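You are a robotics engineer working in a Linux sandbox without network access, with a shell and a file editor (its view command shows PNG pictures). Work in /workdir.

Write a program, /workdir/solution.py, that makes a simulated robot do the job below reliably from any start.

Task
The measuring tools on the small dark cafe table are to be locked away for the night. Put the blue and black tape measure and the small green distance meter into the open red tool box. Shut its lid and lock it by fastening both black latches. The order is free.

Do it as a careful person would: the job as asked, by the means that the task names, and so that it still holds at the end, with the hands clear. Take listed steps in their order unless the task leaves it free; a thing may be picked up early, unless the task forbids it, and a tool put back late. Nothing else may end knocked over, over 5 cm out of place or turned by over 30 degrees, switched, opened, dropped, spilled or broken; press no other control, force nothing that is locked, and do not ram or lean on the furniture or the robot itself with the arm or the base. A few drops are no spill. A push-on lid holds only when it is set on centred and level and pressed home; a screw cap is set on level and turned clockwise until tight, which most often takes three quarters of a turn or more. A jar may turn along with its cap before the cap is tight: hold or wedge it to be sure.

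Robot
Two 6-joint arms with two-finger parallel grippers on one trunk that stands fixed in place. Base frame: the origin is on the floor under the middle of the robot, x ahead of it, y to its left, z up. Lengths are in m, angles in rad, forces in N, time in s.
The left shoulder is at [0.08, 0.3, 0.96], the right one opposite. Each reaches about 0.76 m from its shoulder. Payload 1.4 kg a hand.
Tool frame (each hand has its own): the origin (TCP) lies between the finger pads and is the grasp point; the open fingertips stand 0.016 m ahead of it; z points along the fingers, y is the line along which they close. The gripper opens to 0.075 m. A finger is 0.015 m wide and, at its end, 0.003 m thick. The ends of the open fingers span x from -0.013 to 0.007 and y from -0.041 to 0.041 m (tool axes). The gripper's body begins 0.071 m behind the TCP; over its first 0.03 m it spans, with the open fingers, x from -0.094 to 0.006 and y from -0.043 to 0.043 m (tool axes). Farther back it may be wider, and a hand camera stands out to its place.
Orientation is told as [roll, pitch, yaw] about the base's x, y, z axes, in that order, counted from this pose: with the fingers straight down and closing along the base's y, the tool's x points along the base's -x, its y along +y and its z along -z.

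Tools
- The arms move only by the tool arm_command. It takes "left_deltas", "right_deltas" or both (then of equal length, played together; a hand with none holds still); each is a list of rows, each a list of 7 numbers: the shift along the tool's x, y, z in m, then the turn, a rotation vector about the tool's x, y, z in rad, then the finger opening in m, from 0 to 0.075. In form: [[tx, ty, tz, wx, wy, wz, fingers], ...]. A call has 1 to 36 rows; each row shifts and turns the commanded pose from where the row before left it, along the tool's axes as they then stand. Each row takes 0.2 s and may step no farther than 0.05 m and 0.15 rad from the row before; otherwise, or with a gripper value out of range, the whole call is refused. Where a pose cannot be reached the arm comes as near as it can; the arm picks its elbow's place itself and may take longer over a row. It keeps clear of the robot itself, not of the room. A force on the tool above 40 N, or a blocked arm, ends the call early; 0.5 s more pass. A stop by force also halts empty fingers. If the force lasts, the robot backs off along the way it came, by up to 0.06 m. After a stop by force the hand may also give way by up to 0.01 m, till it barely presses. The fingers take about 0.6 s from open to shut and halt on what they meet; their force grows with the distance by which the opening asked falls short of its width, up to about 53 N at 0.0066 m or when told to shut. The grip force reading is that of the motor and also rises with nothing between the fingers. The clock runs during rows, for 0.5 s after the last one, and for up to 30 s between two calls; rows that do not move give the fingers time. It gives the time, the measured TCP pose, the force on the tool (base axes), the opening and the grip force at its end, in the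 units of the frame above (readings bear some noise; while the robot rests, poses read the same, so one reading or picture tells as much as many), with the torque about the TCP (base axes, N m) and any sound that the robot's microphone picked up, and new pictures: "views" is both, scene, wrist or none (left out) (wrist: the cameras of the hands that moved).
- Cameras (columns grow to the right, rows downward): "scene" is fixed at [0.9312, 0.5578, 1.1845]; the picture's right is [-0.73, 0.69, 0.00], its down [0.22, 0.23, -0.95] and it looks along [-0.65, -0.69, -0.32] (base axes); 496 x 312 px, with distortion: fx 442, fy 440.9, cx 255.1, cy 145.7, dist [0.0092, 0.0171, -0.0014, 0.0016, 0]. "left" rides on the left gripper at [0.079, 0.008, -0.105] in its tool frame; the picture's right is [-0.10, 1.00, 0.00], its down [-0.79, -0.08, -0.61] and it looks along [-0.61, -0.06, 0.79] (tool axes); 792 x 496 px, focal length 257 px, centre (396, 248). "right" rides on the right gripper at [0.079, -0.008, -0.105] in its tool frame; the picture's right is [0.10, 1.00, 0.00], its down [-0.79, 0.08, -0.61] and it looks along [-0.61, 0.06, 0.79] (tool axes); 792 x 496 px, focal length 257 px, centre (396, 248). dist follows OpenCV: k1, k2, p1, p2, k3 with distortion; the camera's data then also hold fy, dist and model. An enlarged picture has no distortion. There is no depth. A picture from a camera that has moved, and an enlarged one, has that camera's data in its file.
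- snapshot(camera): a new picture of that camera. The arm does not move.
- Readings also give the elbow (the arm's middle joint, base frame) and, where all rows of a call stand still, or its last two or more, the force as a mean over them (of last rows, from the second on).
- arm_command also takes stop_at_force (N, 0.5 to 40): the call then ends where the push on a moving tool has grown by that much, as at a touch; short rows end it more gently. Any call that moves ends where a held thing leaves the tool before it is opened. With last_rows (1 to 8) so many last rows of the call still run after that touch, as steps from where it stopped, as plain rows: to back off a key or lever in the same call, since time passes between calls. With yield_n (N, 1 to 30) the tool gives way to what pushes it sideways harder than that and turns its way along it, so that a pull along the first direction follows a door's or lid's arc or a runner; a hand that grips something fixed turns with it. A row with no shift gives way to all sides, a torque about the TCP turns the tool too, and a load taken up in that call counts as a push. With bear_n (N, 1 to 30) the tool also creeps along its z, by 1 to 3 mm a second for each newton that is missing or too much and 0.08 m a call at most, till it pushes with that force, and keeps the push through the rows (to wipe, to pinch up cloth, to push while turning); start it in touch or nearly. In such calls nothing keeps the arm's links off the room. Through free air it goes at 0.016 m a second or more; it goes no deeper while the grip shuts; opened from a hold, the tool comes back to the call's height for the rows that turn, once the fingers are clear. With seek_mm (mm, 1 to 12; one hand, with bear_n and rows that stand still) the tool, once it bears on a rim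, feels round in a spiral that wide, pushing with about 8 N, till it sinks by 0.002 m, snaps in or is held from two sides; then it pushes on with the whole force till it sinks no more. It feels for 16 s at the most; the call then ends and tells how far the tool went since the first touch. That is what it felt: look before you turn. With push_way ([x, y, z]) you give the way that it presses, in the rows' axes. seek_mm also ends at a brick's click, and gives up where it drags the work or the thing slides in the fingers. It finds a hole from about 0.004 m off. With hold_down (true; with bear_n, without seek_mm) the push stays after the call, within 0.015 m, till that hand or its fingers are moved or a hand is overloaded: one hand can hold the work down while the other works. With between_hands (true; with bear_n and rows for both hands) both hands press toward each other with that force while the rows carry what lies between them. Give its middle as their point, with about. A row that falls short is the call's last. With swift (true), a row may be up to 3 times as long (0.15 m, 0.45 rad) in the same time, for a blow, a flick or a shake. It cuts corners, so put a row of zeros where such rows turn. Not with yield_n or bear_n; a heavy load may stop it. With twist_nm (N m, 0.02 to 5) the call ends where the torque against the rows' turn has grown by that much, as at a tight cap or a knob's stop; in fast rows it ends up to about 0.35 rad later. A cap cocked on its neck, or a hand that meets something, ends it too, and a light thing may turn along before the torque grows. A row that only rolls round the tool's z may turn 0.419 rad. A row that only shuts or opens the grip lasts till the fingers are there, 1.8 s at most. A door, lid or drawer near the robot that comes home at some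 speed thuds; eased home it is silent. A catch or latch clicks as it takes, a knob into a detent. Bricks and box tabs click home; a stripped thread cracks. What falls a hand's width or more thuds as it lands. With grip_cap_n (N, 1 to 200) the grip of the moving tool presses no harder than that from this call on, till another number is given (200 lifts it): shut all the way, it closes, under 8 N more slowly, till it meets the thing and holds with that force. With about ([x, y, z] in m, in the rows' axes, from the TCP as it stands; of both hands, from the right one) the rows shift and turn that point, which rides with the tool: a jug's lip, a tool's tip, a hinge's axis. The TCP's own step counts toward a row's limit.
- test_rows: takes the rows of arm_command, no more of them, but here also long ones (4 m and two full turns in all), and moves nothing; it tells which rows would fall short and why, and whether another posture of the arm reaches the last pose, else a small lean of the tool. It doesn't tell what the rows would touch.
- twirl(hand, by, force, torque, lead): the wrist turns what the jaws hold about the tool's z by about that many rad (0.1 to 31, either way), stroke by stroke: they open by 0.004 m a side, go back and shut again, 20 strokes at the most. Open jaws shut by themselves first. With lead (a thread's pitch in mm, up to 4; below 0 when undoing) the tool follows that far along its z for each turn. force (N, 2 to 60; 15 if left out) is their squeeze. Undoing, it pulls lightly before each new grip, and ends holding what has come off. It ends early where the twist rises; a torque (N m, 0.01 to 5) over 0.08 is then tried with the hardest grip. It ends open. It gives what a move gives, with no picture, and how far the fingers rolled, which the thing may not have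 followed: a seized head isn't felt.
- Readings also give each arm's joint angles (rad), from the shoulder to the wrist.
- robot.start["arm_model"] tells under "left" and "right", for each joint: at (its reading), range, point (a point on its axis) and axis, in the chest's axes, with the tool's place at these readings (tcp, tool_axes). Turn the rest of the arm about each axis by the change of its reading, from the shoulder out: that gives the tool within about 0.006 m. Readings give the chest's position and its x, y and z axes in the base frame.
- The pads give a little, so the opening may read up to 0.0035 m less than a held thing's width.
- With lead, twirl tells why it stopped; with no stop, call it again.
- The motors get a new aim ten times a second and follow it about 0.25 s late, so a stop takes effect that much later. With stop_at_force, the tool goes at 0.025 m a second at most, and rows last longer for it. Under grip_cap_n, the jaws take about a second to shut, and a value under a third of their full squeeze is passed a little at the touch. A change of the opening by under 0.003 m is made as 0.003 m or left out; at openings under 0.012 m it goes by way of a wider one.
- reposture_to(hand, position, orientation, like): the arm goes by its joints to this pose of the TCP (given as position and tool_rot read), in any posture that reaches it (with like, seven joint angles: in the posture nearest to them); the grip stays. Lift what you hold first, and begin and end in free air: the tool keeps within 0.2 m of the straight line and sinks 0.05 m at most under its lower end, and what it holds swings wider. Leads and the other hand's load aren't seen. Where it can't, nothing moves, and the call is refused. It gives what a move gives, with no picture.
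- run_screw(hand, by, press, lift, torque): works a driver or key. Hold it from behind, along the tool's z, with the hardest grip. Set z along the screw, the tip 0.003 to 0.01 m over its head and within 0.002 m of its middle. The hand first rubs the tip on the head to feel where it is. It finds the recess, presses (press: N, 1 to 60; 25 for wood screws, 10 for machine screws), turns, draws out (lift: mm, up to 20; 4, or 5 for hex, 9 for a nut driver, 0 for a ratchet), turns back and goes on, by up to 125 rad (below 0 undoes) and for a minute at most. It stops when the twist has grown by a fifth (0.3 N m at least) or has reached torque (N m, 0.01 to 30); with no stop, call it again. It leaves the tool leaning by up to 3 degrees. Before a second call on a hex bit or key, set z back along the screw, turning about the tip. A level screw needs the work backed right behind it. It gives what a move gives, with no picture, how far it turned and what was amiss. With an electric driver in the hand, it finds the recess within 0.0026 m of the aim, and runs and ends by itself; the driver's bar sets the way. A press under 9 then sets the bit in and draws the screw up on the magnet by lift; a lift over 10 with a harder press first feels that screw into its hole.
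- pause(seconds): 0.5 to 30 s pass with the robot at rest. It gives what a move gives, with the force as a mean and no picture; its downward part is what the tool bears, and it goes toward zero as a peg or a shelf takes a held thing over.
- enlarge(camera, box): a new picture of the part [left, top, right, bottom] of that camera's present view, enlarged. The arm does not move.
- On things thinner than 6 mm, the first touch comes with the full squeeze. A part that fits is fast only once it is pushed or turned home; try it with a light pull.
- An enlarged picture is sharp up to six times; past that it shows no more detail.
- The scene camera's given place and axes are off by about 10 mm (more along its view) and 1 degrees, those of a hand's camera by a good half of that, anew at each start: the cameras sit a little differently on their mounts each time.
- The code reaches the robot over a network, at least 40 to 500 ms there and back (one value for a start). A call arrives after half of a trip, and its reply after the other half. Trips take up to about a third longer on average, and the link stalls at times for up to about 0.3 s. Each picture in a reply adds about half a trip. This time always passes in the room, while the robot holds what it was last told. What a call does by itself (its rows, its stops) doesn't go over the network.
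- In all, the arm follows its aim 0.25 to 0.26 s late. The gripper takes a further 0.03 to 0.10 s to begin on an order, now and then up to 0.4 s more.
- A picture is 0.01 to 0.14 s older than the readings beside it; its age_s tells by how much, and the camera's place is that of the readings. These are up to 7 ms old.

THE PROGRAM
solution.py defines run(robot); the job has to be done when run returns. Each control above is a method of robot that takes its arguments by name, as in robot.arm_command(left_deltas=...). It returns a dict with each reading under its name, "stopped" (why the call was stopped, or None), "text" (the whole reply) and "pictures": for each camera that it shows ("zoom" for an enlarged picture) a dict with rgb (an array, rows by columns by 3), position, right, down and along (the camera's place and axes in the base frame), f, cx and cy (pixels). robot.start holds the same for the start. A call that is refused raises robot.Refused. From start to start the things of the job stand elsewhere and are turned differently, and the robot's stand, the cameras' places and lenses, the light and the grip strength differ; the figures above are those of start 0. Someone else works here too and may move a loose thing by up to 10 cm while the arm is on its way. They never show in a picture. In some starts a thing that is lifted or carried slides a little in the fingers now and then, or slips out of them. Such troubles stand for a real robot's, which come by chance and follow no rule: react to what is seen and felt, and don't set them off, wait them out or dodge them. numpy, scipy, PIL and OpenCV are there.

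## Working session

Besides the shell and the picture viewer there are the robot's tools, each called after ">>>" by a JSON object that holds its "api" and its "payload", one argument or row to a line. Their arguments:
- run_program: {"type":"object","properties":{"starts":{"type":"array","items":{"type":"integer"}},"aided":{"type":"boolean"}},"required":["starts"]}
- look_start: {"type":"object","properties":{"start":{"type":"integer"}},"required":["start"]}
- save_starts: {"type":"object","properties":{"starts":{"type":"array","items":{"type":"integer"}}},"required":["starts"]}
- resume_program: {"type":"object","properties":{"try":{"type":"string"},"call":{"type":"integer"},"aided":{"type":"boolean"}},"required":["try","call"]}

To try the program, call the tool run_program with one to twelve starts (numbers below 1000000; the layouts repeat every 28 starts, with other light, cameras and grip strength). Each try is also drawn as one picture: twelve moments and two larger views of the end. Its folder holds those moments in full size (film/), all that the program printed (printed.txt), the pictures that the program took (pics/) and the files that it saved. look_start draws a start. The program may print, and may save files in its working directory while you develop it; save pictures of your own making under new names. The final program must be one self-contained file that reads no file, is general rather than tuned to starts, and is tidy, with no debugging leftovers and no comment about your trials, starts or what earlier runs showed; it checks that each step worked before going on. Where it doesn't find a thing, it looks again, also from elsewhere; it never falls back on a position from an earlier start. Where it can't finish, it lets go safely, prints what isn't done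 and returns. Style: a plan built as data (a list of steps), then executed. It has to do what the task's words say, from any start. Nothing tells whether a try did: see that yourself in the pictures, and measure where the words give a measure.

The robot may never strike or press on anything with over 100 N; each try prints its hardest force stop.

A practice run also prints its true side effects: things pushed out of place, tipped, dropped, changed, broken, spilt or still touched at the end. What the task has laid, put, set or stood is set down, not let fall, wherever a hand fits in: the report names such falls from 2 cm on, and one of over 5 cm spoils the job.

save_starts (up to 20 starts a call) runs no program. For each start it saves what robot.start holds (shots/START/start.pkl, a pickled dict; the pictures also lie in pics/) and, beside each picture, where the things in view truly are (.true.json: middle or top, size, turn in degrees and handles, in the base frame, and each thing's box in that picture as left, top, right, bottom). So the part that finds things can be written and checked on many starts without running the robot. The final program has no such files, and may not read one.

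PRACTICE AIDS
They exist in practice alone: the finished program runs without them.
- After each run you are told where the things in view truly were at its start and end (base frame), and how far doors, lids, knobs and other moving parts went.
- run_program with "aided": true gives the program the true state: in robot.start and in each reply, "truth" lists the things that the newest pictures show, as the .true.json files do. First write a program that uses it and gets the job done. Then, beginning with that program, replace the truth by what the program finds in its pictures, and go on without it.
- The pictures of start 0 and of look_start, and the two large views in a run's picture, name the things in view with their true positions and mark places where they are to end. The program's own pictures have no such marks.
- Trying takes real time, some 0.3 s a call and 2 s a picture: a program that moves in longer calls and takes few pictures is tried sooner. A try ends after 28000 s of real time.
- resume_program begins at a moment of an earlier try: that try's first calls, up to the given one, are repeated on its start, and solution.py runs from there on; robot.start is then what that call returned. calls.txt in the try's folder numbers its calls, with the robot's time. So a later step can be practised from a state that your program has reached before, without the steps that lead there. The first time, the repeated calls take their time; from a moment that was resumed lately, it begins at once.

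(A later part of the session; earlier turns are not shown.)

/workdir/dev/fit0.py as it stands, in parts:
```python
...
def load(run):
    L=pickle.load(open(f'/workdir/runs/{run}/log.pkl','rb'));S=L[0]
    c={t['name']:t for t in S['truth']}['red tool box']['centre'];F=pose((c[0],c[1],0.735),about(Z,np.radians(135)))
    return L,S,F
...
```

```bash
cd /workdir; cat src/a_geom.py
```

```text
"""Lock the tape measure and the distance meter into the red tool box."""
import math
from collections import namedtuple
from contextlib import contextmanager

import cv2
import numpy as np
from scipy import ndimage
from scipy.optimize import least_squares
from scipy.spatial import ConvexHull
from scipy.spatial.transform import Rotation

# ---------------------------------------------------------------- geometry

X, Y, Z = np.eye(3)
FINGERS_DOWN = np.diag([-1.0, 1.0, -1.0])
DICE = np.random.default_rng(0)


def turn(vector):
    """Rotation matrices of one or many rotation vectors."""
    return Rotation.from_rotvec(vector).as_matrix()


def turn_of(matrix):
    """Rotation vectors of one or many rotation matrices."""
    return Rotation.from_matrix(matrix).as_rotvec()


def about(axis, angle):
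    """Rotation matrices about a unit axis by one or many angles."""
    k = np.array([[0, -axis[2], axis[1]], [axis[2], 0, -axis[0]], [-axis[1], axis[0], 0]])
    angle = np.asarray(angle, float)[..., None, None]
    return np.eye(3) + np.sin(angle) * k + (1 - np.cos(angle)) * (k @ k)


def pose(position=(0, 0, 0), rotation=np.eye(3)):
    """Homogeneous 4 x 4 poses; both arguments may be stacks."""
    position, rotation = np.asarray(position, float), np.asarray(rotation, float)
    out = np.zeros(np.broadcast_shapes(position.shape[:-1], rotation.shape[:-2]) + (4, 4))
    out[..., :3, :3], out[..., :3, 3], out[..., 3, 3] = rotation, position, 1
    return out


def inverse(t):
    back = np.swapaxes(t[..., :3, :3], -1, -2)
    return pose(-(back @ t[..., :3, 3:])[..., 0], back)


def carry(t, points):
    """Points (n x 3) of a frame, seen from outside; t may be a stack."""
    return np.asarray(points, float) @ np.swapaxes(t[..., :3, :3], -1, -2) + t[..., None, :3, 3]


def spot(t, point):
    return t[..., :3, :3] @ np.asarray(point, float) + t[..., :3, 3]


def shifted(t, offset):
    return pose(t[..., :3, 3] + offset, t[..., :3, :3])


def nudge(six):
    """The small pose of a shift (three numbers) and a turn (three more)."""
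    return pose(six[..., :3], turn(six[..., 3:6]))


def six_of(t):
    return np.concatenate([t[..., :3, 3], turn_of(t[..., :3, :3])], -1)


def gap_between(a, b):
    """Distance and angle between two poses."""
    return (np.linalg.norm(b[:3, 3] - a[:3, 3]),
            np.linalg.norm(turn_of(a[:3, :3].T @ b[:3, :3])))


def blend(a, b, shares):
    """Poses on the straight way from a to b."""
    shares = np.asarray(shares, float)[:, None]
    swing = turn_of(a[:3, :3].T @ b[:3, :3])
    return pose(a[:3, 3] + shares * (b[:3, 3] - a[:3, 3]), a[:3, :3] @ turn(shares * swing))


def wrapped(angle):
    return (angle + np.pi) % (2 * np.pi) - np.pi


def unit(vector):
    vector = np.asarray(vector, float)
    return vector / np.linalg.norm(vector, axis=-1, keepdims=True)


def along_lines(corners, spacing, closed=False):
    """Points along a chain of straight lines."""
    corners = np.asarray(corners, float)
    if closed:
        corners = np.vstack([corners, corners[:1]])
    out = [] if closed else [corners[:1]]
    for a, b in zip(corners[:-1], corners[1:]):
        out.append(np.linspace(a, b, int(np.linalg.norm(b - a) / spacing) + 2)[1:])
    return np.vstack(out)


def search(cost, mean, spread, rounds=14, count=60):
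    """The least cost, and where it is, by sampling ever closer round the best samples."""
    mean, spread = np.array(mean, float), np.array(spread, float)
    best = (cost(mean[None])[0], mean)
    for _ in range(rounds):
        samples = mean + spread * DICE.standard_normal((count, len(mean)))
        samples[0] = best[1]
        costs = cost(samples)
        good = np.argsort(costs)[:count // 6]
        best = (costs[good[0]], samples[good[0]])
        mean, spread = samples[good].mean(0), 0.55 * spread + 0.45 * samples[good].std(0)
    return best


def explore(cost, low, high, count=4000):
    """Like search, but between bounds and from the best few of a wide scatter."""
    low, high = np.array(low, float), np.array(high, float)
    samples = DICE.uniform(low, high, (count, len(low)))
    found = sorted(zip(cost(samples), samples), key=lambda f: f[0])
    for keep, share, rounds in ((10, 0.1, 5), (3, 0.05, 10)):
        found = sorted((search(lambda x: cost(x.clip(low, high)), where, (high - low) * share, rounds, 42)
                        for _, where in found[:keep]), key=lambda f: f[0])
    return found[0][0], found[0][1].clip(low, high)


Block = namedtuple('Block', 'back half give')


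def block(frame, low, high, give=0.0):
    """An obstacle between two corners in a frame; fingertips and load may come nearer by give."""
    low, high = np.asarray(low, float), np.asarray(high, float)
    back = inverse(frame @ pose((low + high) / 2))[:3]
    return Block(back.astype(np.float32), (np.abs(high - low) / 2).astype(np.float32)[:, None], give)


def block_points(low, high, spacing):
    """Points along the twelve edges of a block."""
    (x0, y0, z0), (x1, y1, z1) = low, high
    ring = [(x0, y0), (x1, y0), (x1, y1), (x0, y1)]
    rings = [along_lines([(x, y, z) for x, y in ring], spacing, True) for z in (z0, z1)]
    posts = [along_lines([(x, y, z0), (x, y, z1)], spacing)[1:-1] for x, y in ring]
    return np.vstack(rings + posts)


def distance_to(obstacle, points):
    """Signed distances from a block to points, given as four rows x, y, z, 1."""
    over = np.abs(obstacle.back @ points) - obstacle.half
    inside = np.minimum(np.maximum(np.maximum(over[0], over[1]), over[2]), 0)
    np.maximum(over, 0, out=over)
    return np.sqrt(over[0] ** 2 + over[1] ** 2 + over[2] ** 2) + inside


# ---------------------------------------------------------------- the arm and the hand

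WIDE = 0.075
FINGERTIP = 0.016
JOINT_STIFFNESS = np.array([60.0, 60.0, 60.0, 25.0, 25.0, 10.0])


class Chain:
    """Kinematics of one arm, with all joints at zero as the reference posture."""

    def __init__(self, model, chest):
        self.used = [i for i, axis in enumerate(model['axis']) if np.linalg.norm(axis) > 0.5]
        self.limits = np.array(model['range'])[self.used]
        self.axes = unit(np.array(model['axis'])[self.used])
        self.points = np.array(model['point'])[self.used] + chest
        tool_axes = Rotation.from_matrix(np.array(model['tool_axes']).T).as_matrix()
        self.tool = pose(np.array(model['tcp']) + chest, tool_axes)
        links = self.links(-np.array(model['at'])[self.used])
        self.axes = np.round(np.einsum('kij,kj->ki', links[:, :3, :3], self.axes))
        self.points = np.array([spot(link, p) for link, p in zip(links, self.points)])
        self.tool = links[5] @ self.tool
        self.wrist = self.points[5] + self.axes[5] * ((self.points[4] - self.points[5]) @ self.axes[5])

    def links(self, q):
        """How each link has moved from the reference posture: (..., 6, 4, 4)."""
        out, total = [], np.eye(4)
        for i, (axis, point) in enumerate(zip(self.axes, self.points)):
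            rotation = about(axis, q[..., i])
            total = total @ pose(point - rotation @ point, rotation)
            out.append(total)
        return np.stack(out, -3)

    def forward(self, q):
        return self.links(np.asarray(q, float))[..., 5, :, :] @ self.tool

    def solve(self, t):
        """Elbow-up joint angles for tool poses; the elbow's goes below zero out of reach."""
        moved = t @ inverse(self.tool)
        wrist = spot(moved, self.wrist) - self.points[0]
        heading = np.arctan2(wrist[..., 1], wrist[..., 0])
        rotation = about(Z, -heading) @ moved[..., :3, :3]
        pointing = rotation @ self.tool[:3, 2]
        pitch = np.arctan2(pointing[..., 0], pointing[..., 2]) % (2 * np.pi)
        pitch = np.where(pitch > 1.6 * np.pi, pitch - 2 * np.pi, pitch)
        swing = np.arccos(np.clip(pointing[..., 1] * self.tool[1, 2], -1, 1))
        shoulder = self.points[1] - self.points[0]
        upper, fore = self.points[2] - self.points[1], self.points[3] - self.points[2]
        neck = self.wrist[2] - self.points[3][2]
        out = np.hypot(wrist[..., 0], wrist[..., 1]) - shoulder[0] - neck * np.sin(pitch)
        up = wrist[..., 2] - shoulder[2] - neck * np.cos(pitch)
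        a, b = math.hypot(upper[0], upper[2]), math.hypot(fore[0], fore[2])
        cosine = (out ** 2 + up ** 2 - a * a - b * b) / (2 * a * b)
        bend = np.arccos(np.clip(cosine, -1, 1))
        lean = np.arctan2(out, up) - np.arctan2(b * np.sin(bend), a + b * np.cos(bend))
        elbow = bend - math.atan2(fore[0], fore[2])
        rest = about(self.axes[4], -swing) @ about(Y, -pitch) @ rotation
        roll = np.arctan2((rest @ X) @ np.cross(self.axes[5], X), rest[..., 0, 0])
        return np.stack([heading * self.axes[0][2], lean, np.where(cosine > 1, 1 - cosine, elbow),
                         wrapped(pitch - lean - elbow), swing, roll], -1)

    def straining(self, q, force):
        """The joint angles to aim at, for the soft joints to press with the fingertips at a posture."""
        links, tip = self.links(q), spot(self.forward(q), FINGERTIP * Z)
        axes = np.einsum('kij,kj->ki', links[:, :3, :3], self.axes)
        pivots = np.einsum('kij,kj->ki', links[:, :3, :3], self.points) + links[:, :3, 3]
        return q + np.cross(axes, tip - pivots) @ force / JOINT_STIFFNESS

    def room(self):
        """Joint limits, with the elbow kept from straightening."""
        limits = self.limits.copy()
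        limits[2, 0] = 0.5
        return limits

    def slack(self, q):
        """How far the tightest joint is from its limit."""
        limits = self.room()
        return np.minimum(q - limits[:, 0], limits[:, 1] - q).min(-1)


class TrueChain:
    """An arm as it really stands: its shoulder is off, and so is each joint's reading."""

    def __init__(self, chain, errors):
        self.chain, self.offsets = chain, errors[..., 6:12]
        self.base = pose(chain.points[0]) @ nudge(errors[..., :6]) @ pose(-chain.points[0])
        self.tool, self.points, self.wrist = chain.tool, chain.points, chain.wrist
        self.room, self.slack = chain.room, chain.slack

    def links(self, q):
        return self.base @ self.chain.links(q + self.offsets)

    def forward(self, q):
        return self.base @ self.chain.forward(q + self.offsets)

    def solve(self, t):
        return self.chain.solve(inverse(self.base) @ t) - self.offsets


def finger_corners(opening, side):
    """The inner and the outer outline of one finger in the tool frame."""
    outline = np.array([(0.007, 0.016, 0.003), (-0.008, 0.016, 0.003), (-0.05, -0.02, 0.014),
                        (-0.094, -0.042, 0.022), (-0.094, -0.062, 0.023), (0.007, -0.062, 0.024),
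                        (0.007, -0.045, 0.024)])
    x, z, thick = outline.T
    return (np.c_[x, np.full(len(x), side * opening / 2), z],
            np.c_[x, side * (opening / 2 + thick), z])


class Body:
    """The hand, the arm and what the hand holds, as small balls that ride on the links."""

    def __init__(self, arm, opening, load=None, upper_arm=False):
        parts = []
        for side in (-1, 1):
            inner, outer = finger_corners(opening, side)
            parts += [(along_lines(inner[:4], 0.012), 0.0), (along_lines(outer, 0.011, True), 0.0),
                      (along_lines([inner[0], inner[6]], 0.012), 0.0)]
        parts.append((block_points((-0.088, -0.037, -0.078), (0.0, 0.037, -0.068), 0.013), 0.006))
        parts.append((along_lines([(-0.044, 0, -0.1), (-0.044, 0, -0.19)], 0.015), 0.031))
        parts.append((along_lines([(-0.01, 0, -0.107), (0.075, 0, -0.107)], 0.01), 0.008))
        side = np.sign(arm.points[0][1])
        parts.append((np.array([(0.089, side * y, -0.11) for y in (0.0, 0.012)]), 0.019))
        tips = [points[:, 2] > -0.025 for points, _ in parts]
        if load is not None:
            parts.append((load, 0.0))
            tips.append(np.ones(len(load), bool))
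        balls = [(5, carry(arm.tool, points), radius) for points, radius in parts]
        motor = arm.wrist - np.outer([0.05, 0.065, 0.078], X)
        balls.append((3, motor, 0.036))
        balls.append((3, along_lines([arm.points[3], motor[0]], 0.025), 0.036))
        balls.append((2, along_lines([arm.points[2], arm.points[3]], 0.025), 0.04))
        if upper_arm:
            balls.append((1, along_lines([arm.points[1], arm.points[2]], 0.03), 0.04))
        self.arm = arm
        self.link = np.concatenate([np.full(len(p), k) for k, p, _ in balls])
        self.centres = np.vstack([p for _, p, _ in balls])
        self.radii = np.concatenate([np.full(len(p), r, np.float32) for _, p, r in balls])
        self.tips = np.zeros(len(self.link), np.float32)
        self.tips[:sum(map(len, tips))] = np.concatenate(tips)

    def placed(self, q):
        links = self.arm.links(q)
        out = np.empty(links.shape[:-3] + self.centres.shape)
        for k in np.unique(self.link):
            out[..., self.link == k, :] = carry(links[..., k, :, :], self.centres[self.link == k])
        return out

    def gaps(self, q, obstacles):
        """The distance from each obstacle (columns) in each posture (rows)."""
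        q = np.atleast_2d(q)
        out = np.empty((len(q), len(obstacles)))
        for i in range(0, len(q), 60):
            points = np.ones((4, len(q[i:i + 60]) * len(self.link)), np.float32)
            points[:3] = self.placed(q[i:i + 60]).reshape(-1, 3).T
            for k, obstacle in enumerate(obstacles):
                distances = distance_to(obstacle, points).reshape(-1, len(self.link))
                out[i:i + 60, k] = (distances + (obstacle.give * self.tips - self.radii)).min(1)
        return out

    def crowding(self, q, obstacles, scale=0.008):
        """A cost for postures: 1 at a touch or at a joint's limit, and fading with distance."""
        slack = self.arm.slack(q)
        cost = np.where(slack > 0, np.exp(-np.abs(slack) / 0.02), 50 - 50 * slack)
        gaps = self.gaps(q[slack > 0], obstacles) / scale
        cost[slack > 0] += np.where(gaps > 0, np.exp(-np.abs(gaps)), 1 - gaps).sum(1)
        return cost
```

```bash
cd /workdir; ls runs; sed -n '/^#2[0-9] /,$p' runs/011_start4/trace.txt | cut -c1-210 | grep -v 'look' | head -70
```

```text
003_start0
004_start0
005_start0
005_start2
005_start7
006_start4
007_start4
008_start4
009_start3
009_start4
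010_start3
010_start4
011_start2
011_start4
#20 t60 r n4 p[ 41.07 -10.49  95.02] F[ 0.  -0.7 -2. ] o0.075   <main>
tips [array([182.,  83.,  88.]), array([190.,  97.,  15.])]
   TRUE [6.2, 80.0, 80.0] [0.53, -0.078, 0.81] -135.0
#22 t63 r n4 p[ 40.6  -10.33  94.03] F[ 1.2 -0.3  1. ] o0.075   <main>
tips [array([188.,  84.,  79.]), array([192.,  99.,   5.])]
#23 t67 r n18 p[ 35.64 -15.18  93.91] F[ 1.8  1.3 -2.2] o0.075   <main>
tips [array([191., 154.,  78.]), array([194., 168.,   4.])]
   TRUE [-0.0, 80.0, 80.0] [0.53, -0.078, 0.81] -135.0
   TRUE [-0.0, 80.0, 80.0] [0.53, -0.078, 0.81] -135.0
#26 t70 r n3 p[ 35.75 -15.23  96.54] F[-3.7  3.8 -0.8] o0.075   <main>
#27 t72 r n1 p[ 35.82 -15.18  96.76] F[ 1.4  0.2 -0.5] o0.0   <main>
#28 t74 l n1 p[23.23 40.56 98.07] F[2.6 0.6 1.4] o0.0   <main>
#29 t82 r n36 p[ 55.27 -14.88 102.47] F[-11.6  -1.4  -4.8] o0.0   <main>
#30 t84 r n5 p[ 55.47 -15.73 100.47] F[-3.5  0.5 -0.1] o0.0   <main>
#31 t86 r n7 p[ 55.35 -15.77  95.34] F[7.6 0.7 5.6] o0.0   <main>
#32 t89 r n9 p[ 55.25 -15.57  94.89] F[ 0.1 -5.3 15.4] o0.0   <main>
tip [ 550.87 -129.95  225.74] [-0.37 -0.99 -0.13] [-73.39  34.29 199.66] [-3.38  2.86 15.78] dq [ -3.37   8.71 -12.12  11.64 -29.27  -2.58]
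   TRUE [-0.0, 80.0, 80.0] [0.53, -0.078, 0.81] -135.0
#34 t94 l n17 p[42.02 13.22 85.88] F[1.3 1.5 2.6] o0.0   <main>
   TRUE [-0.0, 80.0, 80.0] [0.53, -0.078, 0.81] -135.0
#36 t100 l n20 p[45.85  8.53 89.39] F[ 2.8 -0.4 -2.3] o0.0   <main>
#37 t101 l n3 p[46.26  8.48 90.54] F[ 1.8  0.8 -2.7] o0.0   <main>
tip [146.08 -70.59 163.85]
#38 t103 l n3 p[47.2   7.89 91.49] F[-2.6  1.5  1.5] o0.0   <main>
tip [134.77 -73.45 174.29]
   TRUE [-0.0, 0.1, 80.0] [0.53, -0.078, 0.81] -135.0
#40 t106 l n6 p[47.89  7.22 92.37] F[-2.7  2.4  1.7] o0.0   <main>
tip [126.12 -73.05 183.41] [2.88 1.11 0.74] [-70.71  34.27 198.27] [-3.34  7.91 18.48] dq [ -1.37  10.71  -9.12  11.64 -36.27 -13.58]
   TRUE [-0.0, 0.1, 80.0] [0.53, -0.078, 0.81] -135.0
#42 t108 l n5 p[48.08  6.89 92.76] F[-2.1  1.7  0.5] o0.0   <main>
tip [122.2  -71.33 188.12] [2.51 0.58 0.21] [-69.07  35.19 196.85] [-4.84  8.76 20.43] dq [ -0.37   8.71  -0.12   8.64 -38.27 -13.58]
   TRUE [-0.0, 0.1, 80.0] [0.53, -0.078, 0.81] -135.0
#44 t110 l n5 p[48.16  6.72 92.87] F[-5.6  2.   0.3] o0.0   <main>
tip [121.22 -70.09 188.98] [5.87 1.73 1.17] [-68.35  36.15 194.64] [-7.53  8.51 23.66] dq [ -0.37  15.71  -5.12  15.64 -38.27 -16.58]
   TRUE [-0.0, 0.1, 80.0] [0.53, -0.078, 0.81] -135.0
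#46 t113 l n5 p[48.19  6.69 92.88] F[-8.5  5.5  0.7] o0.0   <main>
tip [121.33 -69.66 188.22] [10.27  1.26  1.38] [-67.02  36.27 191.36] [-10.27   7.87  26.04] dq [  1.63   8.71  20.88  -7.36 -39.27 -16.58]
   TRUE [-0.0, 0.1, 80.0] [0.53, -0.078, 0.81] -135.0
#48 t115 l n5 p[48.21  6.67 92.89] F[-9.9  8.5  1.9] o0.0   <main>
tip [120.9  -69.09 189.05] [13.94  1.28  2.09] [-65.66  35.81 189.71] [-11.73   8.44  28.25] dq [  3.63  13.71  18.88  -7.36 -41.27 -20.58]
   TRUE [-0.0, 0.1, 80.0] [0.53, -0.078, 0.81] -135.0
#50 t118 l n5 p[48.13  6.83 92.72] F[0.4 1.5 0.4] o0.0 stopped in row 5 (right hand): the arm was blocked (hand on something outside); the commanded pose is now the measured one stops so far: 1 stopped in row 5
tip [122.92 -69.68 187.41] [15.4   0.2  -2.81] [-71.01  30.99 203.52] [-9.03 14.13 28.25] dq [ -0.37  -7.29  11.88 -30.36 -45.27 -20.58]
   TRUE [-0.0, 0.1, 80.0] [0.53, -0.078, 0.81] -135.0
#52 t121 l n9 p[47.64  7.27 91.56] F[ 1.3 -0.6  1.5] o0.0  stops so far: 1  <main>
tip [128.78 -70.48 175.54] [-2.07 -0.06  2.31] [-71.54  31.91 198.34] [-2.75  3.81 15.98] dq [ -0.37   1.71  11.88 -23.36 -39.27 -11.58]
#53 t123 l n7 p[43.54 11.48 90.29] F[ 2.1 -1.9 -2.6] o0.0  stops so far: 1  <main>
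   TRUE [-0.0, 0.0, 80.0] [0.53, -0.078, 0.81] -135.0
   TRUE [-0.0, 0.0, 80.0] [0.53, -0.078, 0.81] -135.0
#56 t127 l n6 p[32.17  3.32 86.32] F[ 1.9  0.6 -6. ] o0.0  stops so far: 1  <main>
   TRUE [-0.0, 0.0, 80.0] [0.53, -0.078, 0.81] -135.0
#58 t133 l n22 p[36.33 -1.6  89.77] F[ 3.3 -0.8 -3.6] o0.0  stops so far: 1  <main>
#59 t134 l n2 p[36.33 -1.5  90.83] F[ 2.5 -0.8 -2.2] o0.0  stops so far: 1  <main>
tip [147.14  71.81 165.38]
#60 t136 l n4 p[37.21 -2.37 91.64] F[-1.4  2.1  2.6] o0.0  stops so far: 1  <main>
tip [134.65  71.96 173.83]
   TRUE [-0.0, 0.0, 6.4] [0.53, -0.078, 0.81] -135.0
#62 t139 l n6 p[38.17 -2.78 92.45] F[ 0.1  1.1 -0.8] o0.0  heard: click stops so far: 1  <main>
tip [124.88  67.84 181.66] [ 1.63 -0.64 -0.01] [-69.72  31.65 195.59] [-6.44  5.58 20.66] dq [  1.63  -3.29  32.88 -35.36 -45.27  -9.58]
   TRUE [-0.0, 0.0, 0.1] [0.53, -0.078, 0.81] -135.0
#64 t141 l n5 p[38.43 -2.93 92.84] F[-3.   3.8  0.8] o0.0  stops so far: 1  <main>
tip [121.66  67.07 186.15] [ 4.98 -0.16  1.1 ] [-68.41  31.46 195.47] [-6.44  7.9  22.07] dq [  3.63  -0.29  27.88 -30.36 -46.27 -11.58]
   TRUE [-0.0, 0.0, 0.1] [0.53, -0.078, 0.81] -135.0
#66 t144 l n5 p[38.58 -2.84 92.83] F[-5.6  5.6  1.3] o0.0  stops so far: 1  <main>
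tip [121.58  65.7  186.08] [7.98 0.35 0.49] [-67.92  31.35 193.8 ] [-9.11  6.96 24.93] dq [  5.63   1.71  30.88 -35.36 -46.27 -14.58]
   TRUE [-0.0, 0.0, 0.1] [0.53, -0.078, 0.81] -135.0
#68 t146 l n5 p[38.57 -2.89 92.85] F[-9.2  8.3  1.4] o0.0  stops so far: 1  <main>
tip [121.78  67.05 186.32] [12.19  0.57  0.85] [-66.64  33.05 190.07] [-7.25 10.27 24.82] dq [  6.63   8.71  32.88 -37.36 -48.27 -18.58]
   TRUE [-0.0, 0.0, 0.1] [0.53, -0.078, 0.81] -135.0
#70 t149 l n5 p[38.41 -2.79 92.6 ] F[-0.2  0.3  0.2] o0.0 stopped in row 5 (right hand): the arm was blocked (hand on something outside); the commanded pose is now the measured one stops so far: 2 stopped in ro
```

```bash
cd /workdir; cat dev/v2.py; echo; cat dev/v4.py; ls runs/*/log.pkl; python3 -c "
import pickle
L=pickle.load(open('runs/011_start4/log.pkl','rb'))
print(L[38][2]['text'][:1800]); print(L[38][2].keys()); print(L[36][2]['text'][:200])"
```

```text
from lib import *
for r in sys.argv[1:]:
  log=pickle.load(open(f'/workdir/runs/{r}/log.pkl','rb'));W=World(log[0][2])
  J=lambda r,h:np.array(r[h+'_joint angles'])[W.chains[h].used]
  aim={h:W.chains[h].forward(J(log[0][2],h)) for h in HANDS};last={h:J(log[0][2],h) for h in HANDS}
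  for n,(name,kw,r) in enumerate(log):
    if name!='arm_command': continue
    h='left' if 'left_deltas' in kw else 'right';ch=W.chains[h];qs=[ch.solve(aim[h])]
    for row in kw[h+'_deltas']: aim[h]=aim[h]@nudge(np.array(row[:6]));qs.append(ch.solve(aim[h]))
    q=J(r,h);m=ch.forward(q);d=qs[-1]-qs[max(-len(qs),-4)]
    print(n,h[0],'lag mm',((aim[h]-m)[:3,3]*1000).round(),'q lag mrad',((qs[-1]-q)*1000).round(),'dir',np.sign(d.round(2)).astype(int),'STOP' if r['stopped'] else '')

from lib import *
def jac(ch,q,point=None):
    L=ch.links(q);ax=np.einsum('kij,kj->ki',L[:,:3,:3],ch.axes);pt=np.array([spot(l,p) for l,p in zip(L,ch.points)]);p=ch.forward(q)[:3,3]
    return np.c_[np.cross(ax,p-pt),ax].T
for r in sys.argv[1:]:
  log=pickle.load(open(f'/workdir/runs/{r}/log.pkl','rb'));W=World(log[0][2])
  J=lambda r,h:np.array(r[h+'_joint angles'])[W.chains[h].used]
  aim={h:W.chains[h].forward(J(log[0][2],h)) for h in HANDS};D={h:[] for h in HANDS};dead=set()
  for n,(name,kw,r) in enumerate(log):
    if name!='arm_command': continue
    h='left' if 'left_deltas' in kw else 'right';ch=W.chains[h]
    if 'bear_n' in kw or r['stopped'] or 'out of reach' in r['text']: dead.add(h)
    if h in dead: continue
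    for row in kw[h+'_deltas']: aim[h]=aim[h]@nudge(np.array(row[:6]))
    q=J(r,h);tau=-jac(ch,q).T@np.r_[r.get(h+'_mean force',r[h+'_force']),r[h+'_moment']]
    D[h].append(np.r_[ch.solve(aim[h])-q,tau])
  for h in HANDS:
    d=np.array(D[h]);print(h,len(d),'K',np.array([np.polyfit(d[:,k],d[:,6+k],1)[0] for k in range(6)]),'corr',np.array([np.corrcoef(d[:,k],d[:,6+k])[0,1] for k in range(6)]),'range',np.ptp(d[:,:6],axis=0))
    if h=='left': print(d[-14::3]*np.repeat([1000,1],6))
runs/003_start0/log.pkl
runs/004_start0/log.pkl
runs/005_start0/log.pkl
runs/005_start2/log.pkl
runs/005_start7/log.pkl
runs/006_start4/log.pkl
runs/007_start4/log.pkl
runs/008_start4/log.pkl
runs/009_start3/log.pkl
runs/009_start4/log.pkl
runs/010_start3/log.pkl
runs/010_start4/log.pkl
runs/011_start2/log.pkl
runs/011_start4/log.pkl
time: 102.8
left_position: [0.472, 0.0789, 0.9149]
left_tool_rot: [-1.421, -0.286, 0.703]
left_force: [-2.6, 1.5, 1.5]
left_moment: [-0.02, -0.03, -0.02]
left_opening: 0.0
left_grip_force: 44.9
left_joint angles: [0.216, 0.525, 0.0, 2.382, -1.161, 0.97, 1.182]
left_elbow: [0.2091, 0.267, 1.1881]
right_position: [0.5524, -0.1557, 0.9487]
right_tool_rot: [0.41, 0.218, -1.046]
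right_force: [-3.8, -5.4, 14.3]
right_moment: [-0.17, -0.07, -0.04]
right_opening: 0.0
right_grip_force: 39.3
right_joint angles: [0.096, 0.754, 0.0, 1.03, 1.054, 1.216, 1.241]
right_elbow: [0.2599, -0.2809, 1.152]
left joints allow a turn about the tool's z of: [3.142, -0.873]
chest position: [-0.0003, -0.0001, 0.9601]
chest axes: [[1.0, 0.0, 0.0003], [0.0, 1.0, 0.0001], [-0.0003, -0.0001, 1.0]]
dict_keys(['stopped', 'text', 'time', 'left_position', 'left_tool_rot', 'left_force', 'left_moment', 'left_opening', 'left_grip_force', 'left_joint angles', 'left_elbow', 'right_position', 'right_tool_rot', 'right_force', 'right_moment', 'right_opening', 'right_grip_force', 'right_joint angles', 'right_elbow', "left joints allow a turn about the tool's z of", 'chest position', 'chest axes', 'truth', 'pictures'])
time: 99.8
left_position: [0.4585, 0.0853, 0.8939]
left_tool_rot: [-1.365, -0.23, 0.668]
left_force: [2.8, -0.4, -2.3]
left_moment: [0.06, 0.07, -0.04]
left_opening: 0.0
left_grip_force: 45.4
left_joi
```

```bash
cd /workdir/dev; export OMP_NUM_THREADS=1 OPENBLAS_NUM_THREADS=1; python3 v2.py 011_start4 | cut -c1-150 | head -32; python3 v2.py 006_start4 | cut -c1-150 | head -40
```

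```text
1 l lag mm [-1. -4.  3.] q lag mrad [ 10. -15.  10.  -9.  -4.   4.] dir [ 1 -1  1 -1 -1 -1] 
3 l lag mm [-2.  1.  1.] q lag mrad [ 2. -7.  4.  3.  1. -2.] dir [ 1 -1  1  1  1  1] 
5 l lag mm [ 1. -0. -0.] q lag mrad [-3.  4. -1. -5. -6.  2.] dir [-1  1  0 -1 -1 -1] 
7 l lag mm [-2. -1.  1.] q lag mrad [  1. -13.   6.   5.   4.  10.] dir [-1 -1  1  1  1  1] 
8 r lag mm [-0.  0.  3.] q lag mrad [ -5. -15.   6.  -3. -11.   0.] dir [ 0 -1  1 -1  0  0] 
9 r lag mm [-3.  2.  2.] q lag mrad [ 6. -8.  1.  4. -7.  5.] dir [ 1 -1  1 -1 -1  1] 
11 r lag mm [-1.  0. -1.] q lag mrad [5. 1. 3. 1. 8. 8.] dir [ 1  1 -1  1  1  1] 
13 r lag mm [-1.  2. -1.] q lag mrad [ 4.  5. -2.  0. -3. -7.] dir [ 1  1 -1  1  0 -1] 
15 r lag mm [-0. -2. -4.] q lag mrad [ -9.  13.   0.  -7. -17.   5.] dir [-1  1  1 -1 -1  0] 
17 r lag mm [3. 1. 1.] q lag mrad [  4.  10. -14.  -0.   5.   3.] dir [ 1  1 -1 -1  1  1] 
18 r lag mm [2. 1. 1.] q lag mrad [ 6.  5. -7. -4.  9.  2.] dir [ 1  1 -1 -1  1  1] 
19 r lag mm [-2.  2. -2.] q lag mrad [ 6.  4.  4. -2. -0. -2.] dir [ 1  1  1  1 -1 -1] 
20 r lag mm [-1.  1. -0.] q lag mrad [ 2.  3. -0. -1. -8. -7.] dir [ 1  1  0  1 -1 -1] 
22 r lag mm [-3.  1.  0.] q lag mrad [ 3. -2.  7. -6. -8. -6.] dir [ 0  1  1  1 -1 -1] 
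23 r lag mm [-2. -1.  1.] q lag mrad [ -5. -18.   0.  31. -11. -14.] dir [-1 -1  1  1 -1 -1] 
26 r lag mm [1. 0. 5.] q lag mrad [ -2.  -5. -13.  14. -10.  -5.] dir [-1 -1 -1  1 -1 -1] 
27 r lag mm [ 0. -0.  2.] q lag mrad [-1. -5. -6. 14. -2. -3.] dir [0 0 0 0 0 0] 
28 l lag mm [-1. -2.  1.] q lag mrad [  7. -11.   5.   3.   4.  10.] dir [0 0 0 0 0 0] 
29 r lag mm [-0. -0. -2.] q lag mrad [ 2.  3. -1.  5.  8.  9.] dir [ 0  1 -1  1  1  1] 
30 r lag mm [-1. -1. -4.] q lag mrad [-0.  9. -5. 11.  6.  6.] dir [ 0  1 -1  1  1  1] 
31 r lag mm [-1. -2. -5.] q lag mrad [ 1.  2.  9. -2. 16.  9.] dir [ 0 -1  1 -1  0  0] 
32 r lag mm [-29.   1. -65.] q lag mrad [ 25.  86.  62.  40.  54. -12.] dir [0 1 1 0 0 0] 
34 l lag mm [-3. -3. -1.] q lag mrad [  5.   3.   3.  -2. -11.   6.] dir [ 1  1  1 -1 -1  1] 
36 l lag mm [ 1. -2.  9.] q lag mrad [  7. -17.   3. -20.   8.   2.] dir [ 1 -1  1 -1  1  1] 
37 l lag mm [ 2. -1.  8.] q lag mrad [  5. -12.   1. -21.  11.  -2.] dir [ 0 -1  0 -1  1 -1] 
38 l lag mm [ 2. -3. -3.] q lag mrad [  8.  12. -10.   3.   9.  -1.] dir [ 1  1 -1  1  1  0] 
40 l lag mm [ 2. -3. -0.] q lag mrad [  6.  11. -10.  -7.   5.   3.] dir [ 0  0 -1  0  0  0] 
42 l lag mm [ 2. -2.  1.] q lag mrad [  3.   9. -12.  -6.   1.   1.] dir [0 0 0 0 0 0] 
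44 l lag mm [ 5. -3.  6.] q lag mrad [  5.   7. -22. -12.   3.   3.] dir [0 0 0 0 0 0] 
46 l lag mm [ 7. -7. 13.] q lag mrad [ 12.   3. -34. -17.   8.   0.] dir [0 0 0 0 0 0] 
48 l lag mm [10. -9. 18.] q lag mrad [ 18.   1. -42. -27.  19.   4.] dir [0 0 0 0 0 0] 
50 l lag mm [ 13. -14.  26.] q lag mrad [ 30.  -1. -55. -41.  37.   7.] dir [0 0 0 0 0 0] STOP
1 l lag mm [-1. -4.  3.] q lag mrad [ 10. -15.  10.  -9.  -4.   0.] dir [ 1 -1  1 -1 -1 -1] 
3 l lag mm [-2.  1.  0.] q lag mrad [ 0. -7.  5.  5. -0.  0.] dir [ 1 -1  1  1  1  1] 
5 l lag mm [0. 0. 0.] q lag mrad [-5. -2.  4. -4. -8. -6.] dir [-1  0  1 -1 -1 -1] 
7 r lag mm [-0.  0.  3.] q lag mrad [ -2. -16.   6.  -3.  -7.  -3.] dir [ 0 -1  1 -1 -1 -1] 
8 r lag mm [-2.  3.  1.] q lag mrad [-2. -5.  3. 10. -8.  9.] dir [-1 -1  1  1 -1  1] 
9 l lag mm [ 0.  2. -2.] q lag mrad [-8.  5.  5. -5. -4.  1.] dir [-1  1  1 -1 -1  1] 
11 l lag mm [-0.  2. -2.] q lag mrad [-8.  5.  5. -5. -4. -1.] dir [0 0 0 0 0 0] 
12 l lag mm [ 1. -4.  0.] q lag mrad [  7.  10. -13.  -0.   7.   0.] dir [ 1  1 -1 -1  1 -1] 
13 l lag mm [ 1. -3. -2.] q lag mrad [ 3. 13. -8. -5.  5. -3.] dir [ 1  1 -1 -1  1 -1] 
15 l lag mm [ 3.  1. -2.] q lag mrad [-8. 11. -9.  1. -2.  5.] dir [-1  1  1 -1 -1  1] 
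16 l lag mm [ 2.  1. -2.] q lag mrad [-7.  9. -9.  6. -5.  3.] dir [-1  0  0  0 -1  1] 
18 l lag mm [ 2.  1. -2.] q lag mrad [-6.  9. -9.  6. -3.  1.] dir [0 0 0 0 0 0] 
19 l lag mm [ 8. -7. 11.] q lag mrad [ -3. -14. -19.  -9.  17.  -1.] dir [ 0 -1 -1  1  0 -1] 
20 l lag mm [ 8.  1. 15.] q lag mrad [ -6.  -3. -31. -11.  18.   2.] dir [ 0  1 -1  1 -1  0] 
22 l lag mm [ 8.  1. 12.] q lag mrad [ -3.  -3. -21.  -8.  34.  -6.] dir [-1  1 -1  1  1 -1] 
23 l lag mm [ 6. -0. 19.] q lag mrad [  0. -29.   3.  -4.  28.  -4.] dir [ 1 -1  1 -1  1 -1] 
24 l lag mm [ 8.  2. 17.] q lag mrad [ -3.  -9. -26.   8.  39. -14.] dir [ 0  1 -1  1  0 -1] STOP
25 l lag mm [ 9.  3. 19.] q lag mrad [ -5.  -0. -54.  34.  39. -14.] dir [0 0 0 0 0 0] 
26 l lag mm [ 2. -0. 24.] q lag mrad [  3.  -9. -56.  38.  28. -17.] dir [ 0 -1  1 -1 -1  1] 
28 l lag mm [ 2. -1. 24.] q lag mrad [  5.  -9. -56.  38.  28. -17.] dir [0 0 0 0 0 0] 
29 l lag mm [ 4.  4. 14.] q lag mrad [ -2. -19. -30.  41.  23.   8.] dir [ 0  1  1  1 -1  1] 
31 l lag mm [ 3.  4. 13.] q lag mrad [  2. -28. -13.  34.  32.  -2.] dir [ 0  1  1 -1  0  0] 
32 l lag mm [ 3.  3. 14.] q lag mrad [  8. -32. -10.  32.  39.  -1.] dir [ 1  0  1  0  1 -1] 
34 l lag mm [ 4.  4. 14.] q lag mrad [  3. -32. -11.  32.  33.  -1.] dir [0 0 0 0 0 0] 
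35 l lag mm [ 9.  2. 25.] q lag mrad [  4. -49. -40.  57.  32.   2.] dir [ 0 -1 -1  1  0  0] 
36 l lag mm [ 3. -7. 19.] q lag mrad [  14.   30. -110.   52.   31.  -24.] dir [ 1  1 -1  0 -1 -1] 
38 l lag mm [11. -4. 20.] q lag mrad [   4.   32. -119.   55.   46.  -18.] dir [ 1  1 -1  1  1  1] 
39 l lag mm [ 9. -1. 18.] q lag mrad [  3.  11. -73.  37.  44. -18.] dir [ 0 -1  1 -1  1  1] 
40 l lag mm [ 5.  0. 13.] q lag mrad [  1.   4. -51.  41.  26. -16.] dir [ 0 -1  1 -1  0  0] STOP
41 l lag mm [ 5.  1. 13.] q lag mrad [  1.   4. -49.  38.  30. -16.] dir [0 0 0 0 0 0] 
42 l lag mm [ 3. -1. 21.] q lag mrad [   8.   14. -103.   68.   33.  -12.] dir [ 0 -1 -1  1  0  0] 
```

```bash
cd /workdir; python3 -c "
import pickle
for r in ('011_start4','011_start2','010_start3','010_start4','009_start3','009_start4'):
  L=pickle.load(open(f'runs/{r}/log.pkl','rb'))
  print(r,[(n,L[n][0][:4],l) for n in range(len(L)) for l in L[n][2]['text'].split('\n') if 'heard' in l])
L=pickle.load(open('runs/011_start4/log.pkl','rb'));print(L[39][2]['text'][:600],L[39][2].keys()); print([t for t in L[39][2]['truth'] if 'latch' in t['name']])"; sed -n '/^#3[0-9] /,$p' runs/011_start2/trace.txt | cut -c1-130 | grep -v 'look' | head -24
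```

```text
011_start4 [(62, 'arm_', 'heard: click')]
011_start2 [(37, 'arm_', 'heard: click'), (59, 'arm_', 'heard: click')]
010_start3 [(53, 'arm_', 'heard: click'), (65, 'arm_', 'heard: click')]
010_start4 [(62, 'arm_', 'heard: click')]
009_start3 []
009_start4 [(24, 'arm_', 'heard: thud')]
taken dict_keys(['stopped', 'text', 'taken', 'truth', 'pictures'])
[{'name': 'red tool box first latch', 'centre': [0.49, 0.064, 0.885], 'handles': [[0.488, 0.066, 0.897]], 'moves': 'turns', 'axis': [-0.71, -0.71, 0.0], 'pivot': [0.493, 0.061, 0.863], 'now': 0.1, 'shut_open': [0.0, 80.0]}, {'name': 'red tool box second latch', 'centre': [0.375, -0.025, 0.863], 'handles': [[0.366, -0.016, 0.863]], 'moves': 'turns', 'axis': [-0.71, -0.71, 0.0], 'pivot': [0.391, -0.041, 0.863], 'now': 80.0, 'shut_open': [0.0, 80.0]}]
#30 t80 r n7 p[ 60.99 -16.03  96.37] F[9.8 0.9 4.6] o0.0   <main>
#31 t83 r n11 p[ 60.9  -15.81  95.66] F[-3.9 -4.1 13.2] o0.0   <main>
tip [596.05 -76.07 232.1 ] [-0.17  1.19 -0.87] [-68.97  42.53 196.67] [ 0.57  6.58 12.91] dq [ -1.5    9.71   1.91 -26.63 -24.39  
   TRUE [-0.0, 80.0, 80.0] [0.601, -0.078, 0.81] -135.0
#33 t89 l n18 p[49.06 13.45 86.25] F[0.1 0.7 1.7] o0.0   <main>
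   TRUE [-0.0, 80.0, 80.0] [0.601, -0.078, 0.81] -135.0
#35 t94 l n20 p[52.55  8.33 88.23] F[ 3.2  0.4 -4.2] o0.0   <main>
#36 t96 l n4 p[53.26  7.88 91.27] F[-0.4  0.5 -2.2] o0.0   <main>
tip [142.95 -69.77 169.18]
#37 t97 l n3 p[54.29  7.35 92.36] F[-2.6  0.5  1.4] o0.0  heard: click  <main>
tip [131.85 -73.75 180.04]
   TRUE [-0.0, 0.1, 80.0] [0.601, -0.078, 0.81] -135.0
#39 t99 l n6 p[54.58  6.63 93.  ] F[-2.6  1.3  0. ] o0.0   <main>
tip [124.65 -70.34 186.17] [ 2.14  0.55 -0.53] [-64.38  40.24 194.95] [-5.79  5.6  19.25] dq [  0.5   14.71   1.91 -26.63 -35.39 -
   TRUE [-0.0, 0.1, 80.0] [0.601, -0.078, 0.81] -135.0
#41 t101 l n5 p[54.76  6.34 93.35] F[-4.   3.5  1.1] o0.0   <main>
tip [121.58 -69.15 189.72] [5.28 1.22 1.66] [-62.54  41.32 192.49] [-4.93  8.38 20.02] dq [  2.5   11.71  15.91 -34.63 -36.39 -13.
   TRUE [-0.0, 0.1, 80.0] [0.601, -0.078, 0.81] -135.0
#43 t104 l n5 p[54.8   6.29 93.37] F[-7.3  5.   0.9] o0.0   <main>
tip [121.08 -68.51 189.84] [9.06 0.59 0.55] [-60.63  41.04 191.27] [-5.56  9.43 21.94] dq [  4.5   12.71  19.91 -38.63 -40.39 -15.
   TRUE [-0.0, 0.1, 80.0] [0.601, -0.078, 0.81] -135.0
#45 t106 l n5 p[54.81  6.25 93.4 ] F[-7.9  8.3  0.3] o0.0   <main>
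tip [121.01 -68.55 190.83] [11.9   0.91  0.  ] [-59.67  41.08 189.5 ] [-8.34  8.98 25.04] dq [  5.5   14.71  22.91 -43.63 -40.39 -
   TRUE [-0.0, 0.1, 80.0] [0.601, -0.078, 0.81] -135.0
```

```bash
cd /workdir; ls runs/011_start4/ov | tr '\n' ' '; ls runs/011_start4/pics | head -60 | tr '\n' ' '
```

```text
002l.jpg 004l.jpg 006l.jpg 010r.jpg 012r.jpg 014r.jpg 016r.jpg 021s.jpg 024r.jpg 025s.jpg 033s.jpg 035l.jpg 039l.jpg 041l.jpg 043l.jpg 045l.jpg 047l.jpg 049l.jpg 051l.jpg 054l.jpg 055s.jpg 057l.jpg 061l.jpg 063l.jpg 065l.jpg 067l.jpg 069l.jpg 071l.jpg 074l.jpg 075s.jpg 082s.jpg 000_left.json 000_left.png 000_right.json 000_right.png 000_scene.json 000_scene.png 002_left.json 002_left.png 005_left.json 005_left.png 008_left.json 008_left.png 014_right.json 014_right.png 017_right.json 017_right.png 020_right.json 020_right.png 023_right.json 023_right.png 029_scene.json 029_scene.png 033_right.json 033_right.png 034_scene.json 034_scene.png 045_scene.json 045_scene.png 048_left.json 048_left.png 053_left.json 053_left.png 056_left.json 056_left.png 058_left.json 058_left.png 060_left.json 060_left.png 063_left.json 063_left.png 065_left.json 065_left.png 067_left.json 067_left.png 071_left.json 071_left.png 072_scene.json 072_scene.png 074_left.json 074_left.png 079_left.json 079_left.png 081_left.json 081_left.png 084_left.json 084_left.png 086_left.json 086_left.png 088_left.json 088_left.png 
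```

```bash
cd /workdir/runs/011_start4; python3 - <<'E'
import pickle,cv2,numpy as np
L=pickle.load(open('log.pkl','rb'))
ims=[L[n][2]['pictures']['left']['rgb'][40:400,150:650,::-1] for n in (35,39,54,57,61,63)]
cv2.imwrite('/workdir/dev/m.png',np.vstack([np.hstack(ims[:3]),np.hstack(ims[3:])]))
E
```

```text
(no output)
```

View /workdir/dev/m.png

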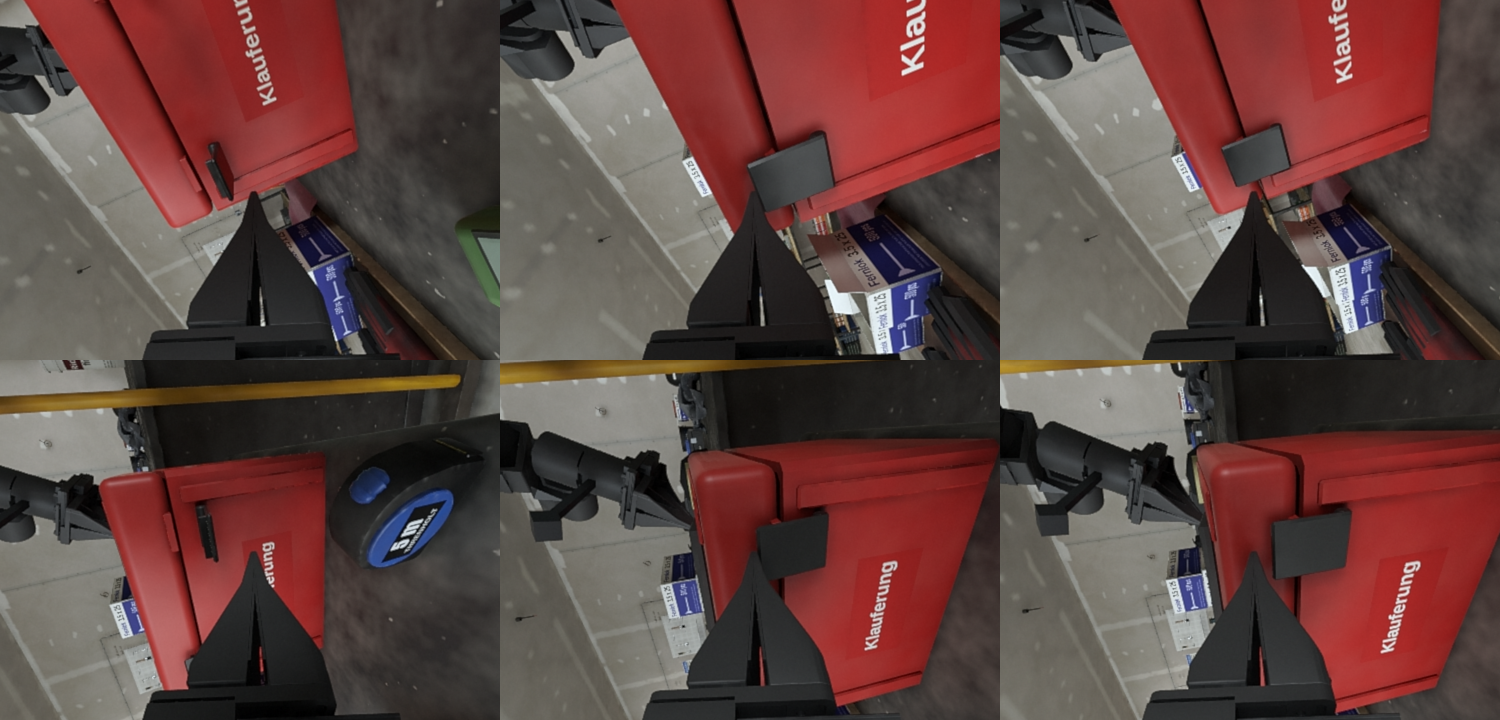

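```bash
cd /workdir; sed -n '/^#3[2-9] /,$p' runs/010_start4/trace.txt | cut -c1-150 | grep -v 'look' | sed 's/\[0.5.*//' | head -60
```

```text
   TRUE [-0.0, 80.0, 80.0] 
#33 t94 l n18 p[42.21 13.36 86.02] F[0.1 1.2 2. ] o0.0   <main>
   TRUE [-0.0, 80.0, 80.0] 
#35 t99 l n19 p[45.97  8.67 88.49] F[-0.2  0.3 -2.3] o0.0   <main>
#36 t101 l n6 p[47.11  7.84 90.42] F[-4.1  1.6 -1.5] o0.0   <main>
tip [134.9  -70.91 163.26]
   TRUE [-0.0, 6.2, 80.0] 
#38 t103 l n3 p[47.68  7.87 90.49] F[-3.8  3.5 -0.1] o0.0   <main>
tip [131.52 -74.9  164.35] [5.72 0.35 0.12] [ 2.8   7.55 20.6 ]
   TRUE [-0.0, 6.3, 80.0] 
#40 t105 l n3 p[48.15  7.81 90.57] F[-5.1  5.2  0.4] o0.0   <main>
tip [130.89 -74.91 164.23] [7.67 0.24 1.44] [ 3.77  7.8  20.  ]
   TRUE [-0.0, 6.1, 80.0] 
#42 t107 l n3 p[48.53  7.76 90.6 ] F[-5.8  6.3  0.5] o0.0   <main>
tip [131.32 -73.49 164.42] [9.4  0.67 2.12] [ 2.39  7.83 20.  ]
   TRUE [-0.0, 5.8, 80.0] 
#44 t109 l n3 p[48.99  7.66 90.6 ] F[-5.6  8.2  1.7] o0.0   <main>
tip [130.34 -73.42 164.54] [11.61 -0.12  2.11] [ 1.96  7.35 18.3 ]
   TRUE [-0.0, 5.6, 80.0] 
#46 t111 l n3 p[49.65  7.5  90.6 ] F[-6.   9.1  0.8] o0.0   <main>
tip [128.1  -74.09 164.45] [11.6  -0.54  1.9 ] [ 1.19  6.92 17.7 ]
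   TRUE [-0.0, 5.7, 80.0] 
#48 t113 l n3 p[50.11  7.31 90.61] F[-5.4  9.5  1.5] o0.0   <main>
tip [128.85 -72.45 165.1 ] [12.02 -1.29  1.73] [ 0.07  5.81 17.  ]
   TRUE [-0.0, 5.6, 80.0] 
#50 t115 l n3 p[50.44  7.18 90.63] F[-6.1 10.4  1.6] o0.0   <main>
tip [130.6  -71.09 165.06] [12.15 -1.06  1.88] [ 1.23  5.13 16.5 ]
   TRUE [-0.0, 5.6, 80.0] 
#52 t118 l n3 p[50.88  6.97 90.62] F[-7.  10.4  1.3] o0.0   <main>
tip [129.81 -70.76 165.01] [14.16 -0.42  2.6 ] [-0.03  5.11 16.9 ]
   TRUE [-0.0, 5.4, 80.0] 
#54 t120 l n3 p[51.32  6.79 90.66] F[-7.  10.7  1.4] o0.0   <main>
tip [129.55 -71.4  164.72] [13.27 -0.82  1.93] [-0.82  3.9  15.3 ]
   TRUE [-0.0, 5.5, 80.0] 
#56 t122 l n3 p[51.82  6.52 90.64] F[-7.6 11.7  1.9] o0.0   <main>
tip [128.6  -71.01 164.54] [14.02 -1.1   2.49] [-1.74  4.57 14.9 ]
   TRUE [-0.0, 5.4, 80.0] 
#58 t124 l n3 p[52.18  6.26 90.65] F[-7.5 11.7  1.8] o0.0   <main>
tip [129.51 -70.08 165.06] [14.84 -0.82  2.6 ] [-1.21  3.19 14.5 ]
   TRUE [-0.0, 5.2, 80.0] 
#60 t126 l n3 p[52.6   6.   90.64] F[-6.8 10.5  1.5] o0.0   <main>
tip [129.08 -70.12 164.88] [15.12 -0.45  2.47] [-2.19  2.75 14.1 ]
   TRUE [-0.0, 5.3, 80.0] 
#62 t129 l n9 p[50.28 10.52 91.14] F[ 2.8 -1.1 -2.5] o0.0  heard: click  <main>
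   TRUE [-0.0, 0.1, 80.0] 
   TRUE [-0.0, 0.1, 80.0] 
#65 t135 l n15 p[36.93  3.65 85.93] F[ 2.1  1.1 -4.1] o0.0   <main>
   TRUE [-0.0, 0.1, 80.0] 
#67 t141 l n19 p[40.02 -0.99 88.58] F[-1.5  0.6 -1.7] o0.0   <main>
#68 t143 l n6 p[41.02 -2.05 90.84] F[-7.   5.1  4.1] o0.0   <main>
tip [136.7   73.09 165.93]
   TRUE [-0.0, 0.0, 5.4] 
#70 t145 l n3 p[41.02 -2.2  90.86] F[-10.2   9.    2.7] o0.0   <main>
tip [135.71  74.2  165.61] [14.51  3.3   4.02] [-1.84  3.08 14.3 ]
   TRUE [-0.0, 0.0, 4.7] 
#72 t147 l n3 p[41.24 -2.47 90.82] F[-9.3 11.2  2.8] o0.0   <main>
tip [131.93  74.42 165.39] [15.24  2.27  3.98] [-2.72  3.73 13.9 ]
   TRUE [-0.0, 0.0, 4.6] 
#74 t149 l n3 p[41.5  -2.83 90.8 ] F[-9.9 10.6  3.8] o0.0   <main>
tip [130.2   73.85 164.74] [15.19  1.98  3.35] [-2.59  2.55 14.1 ]
```

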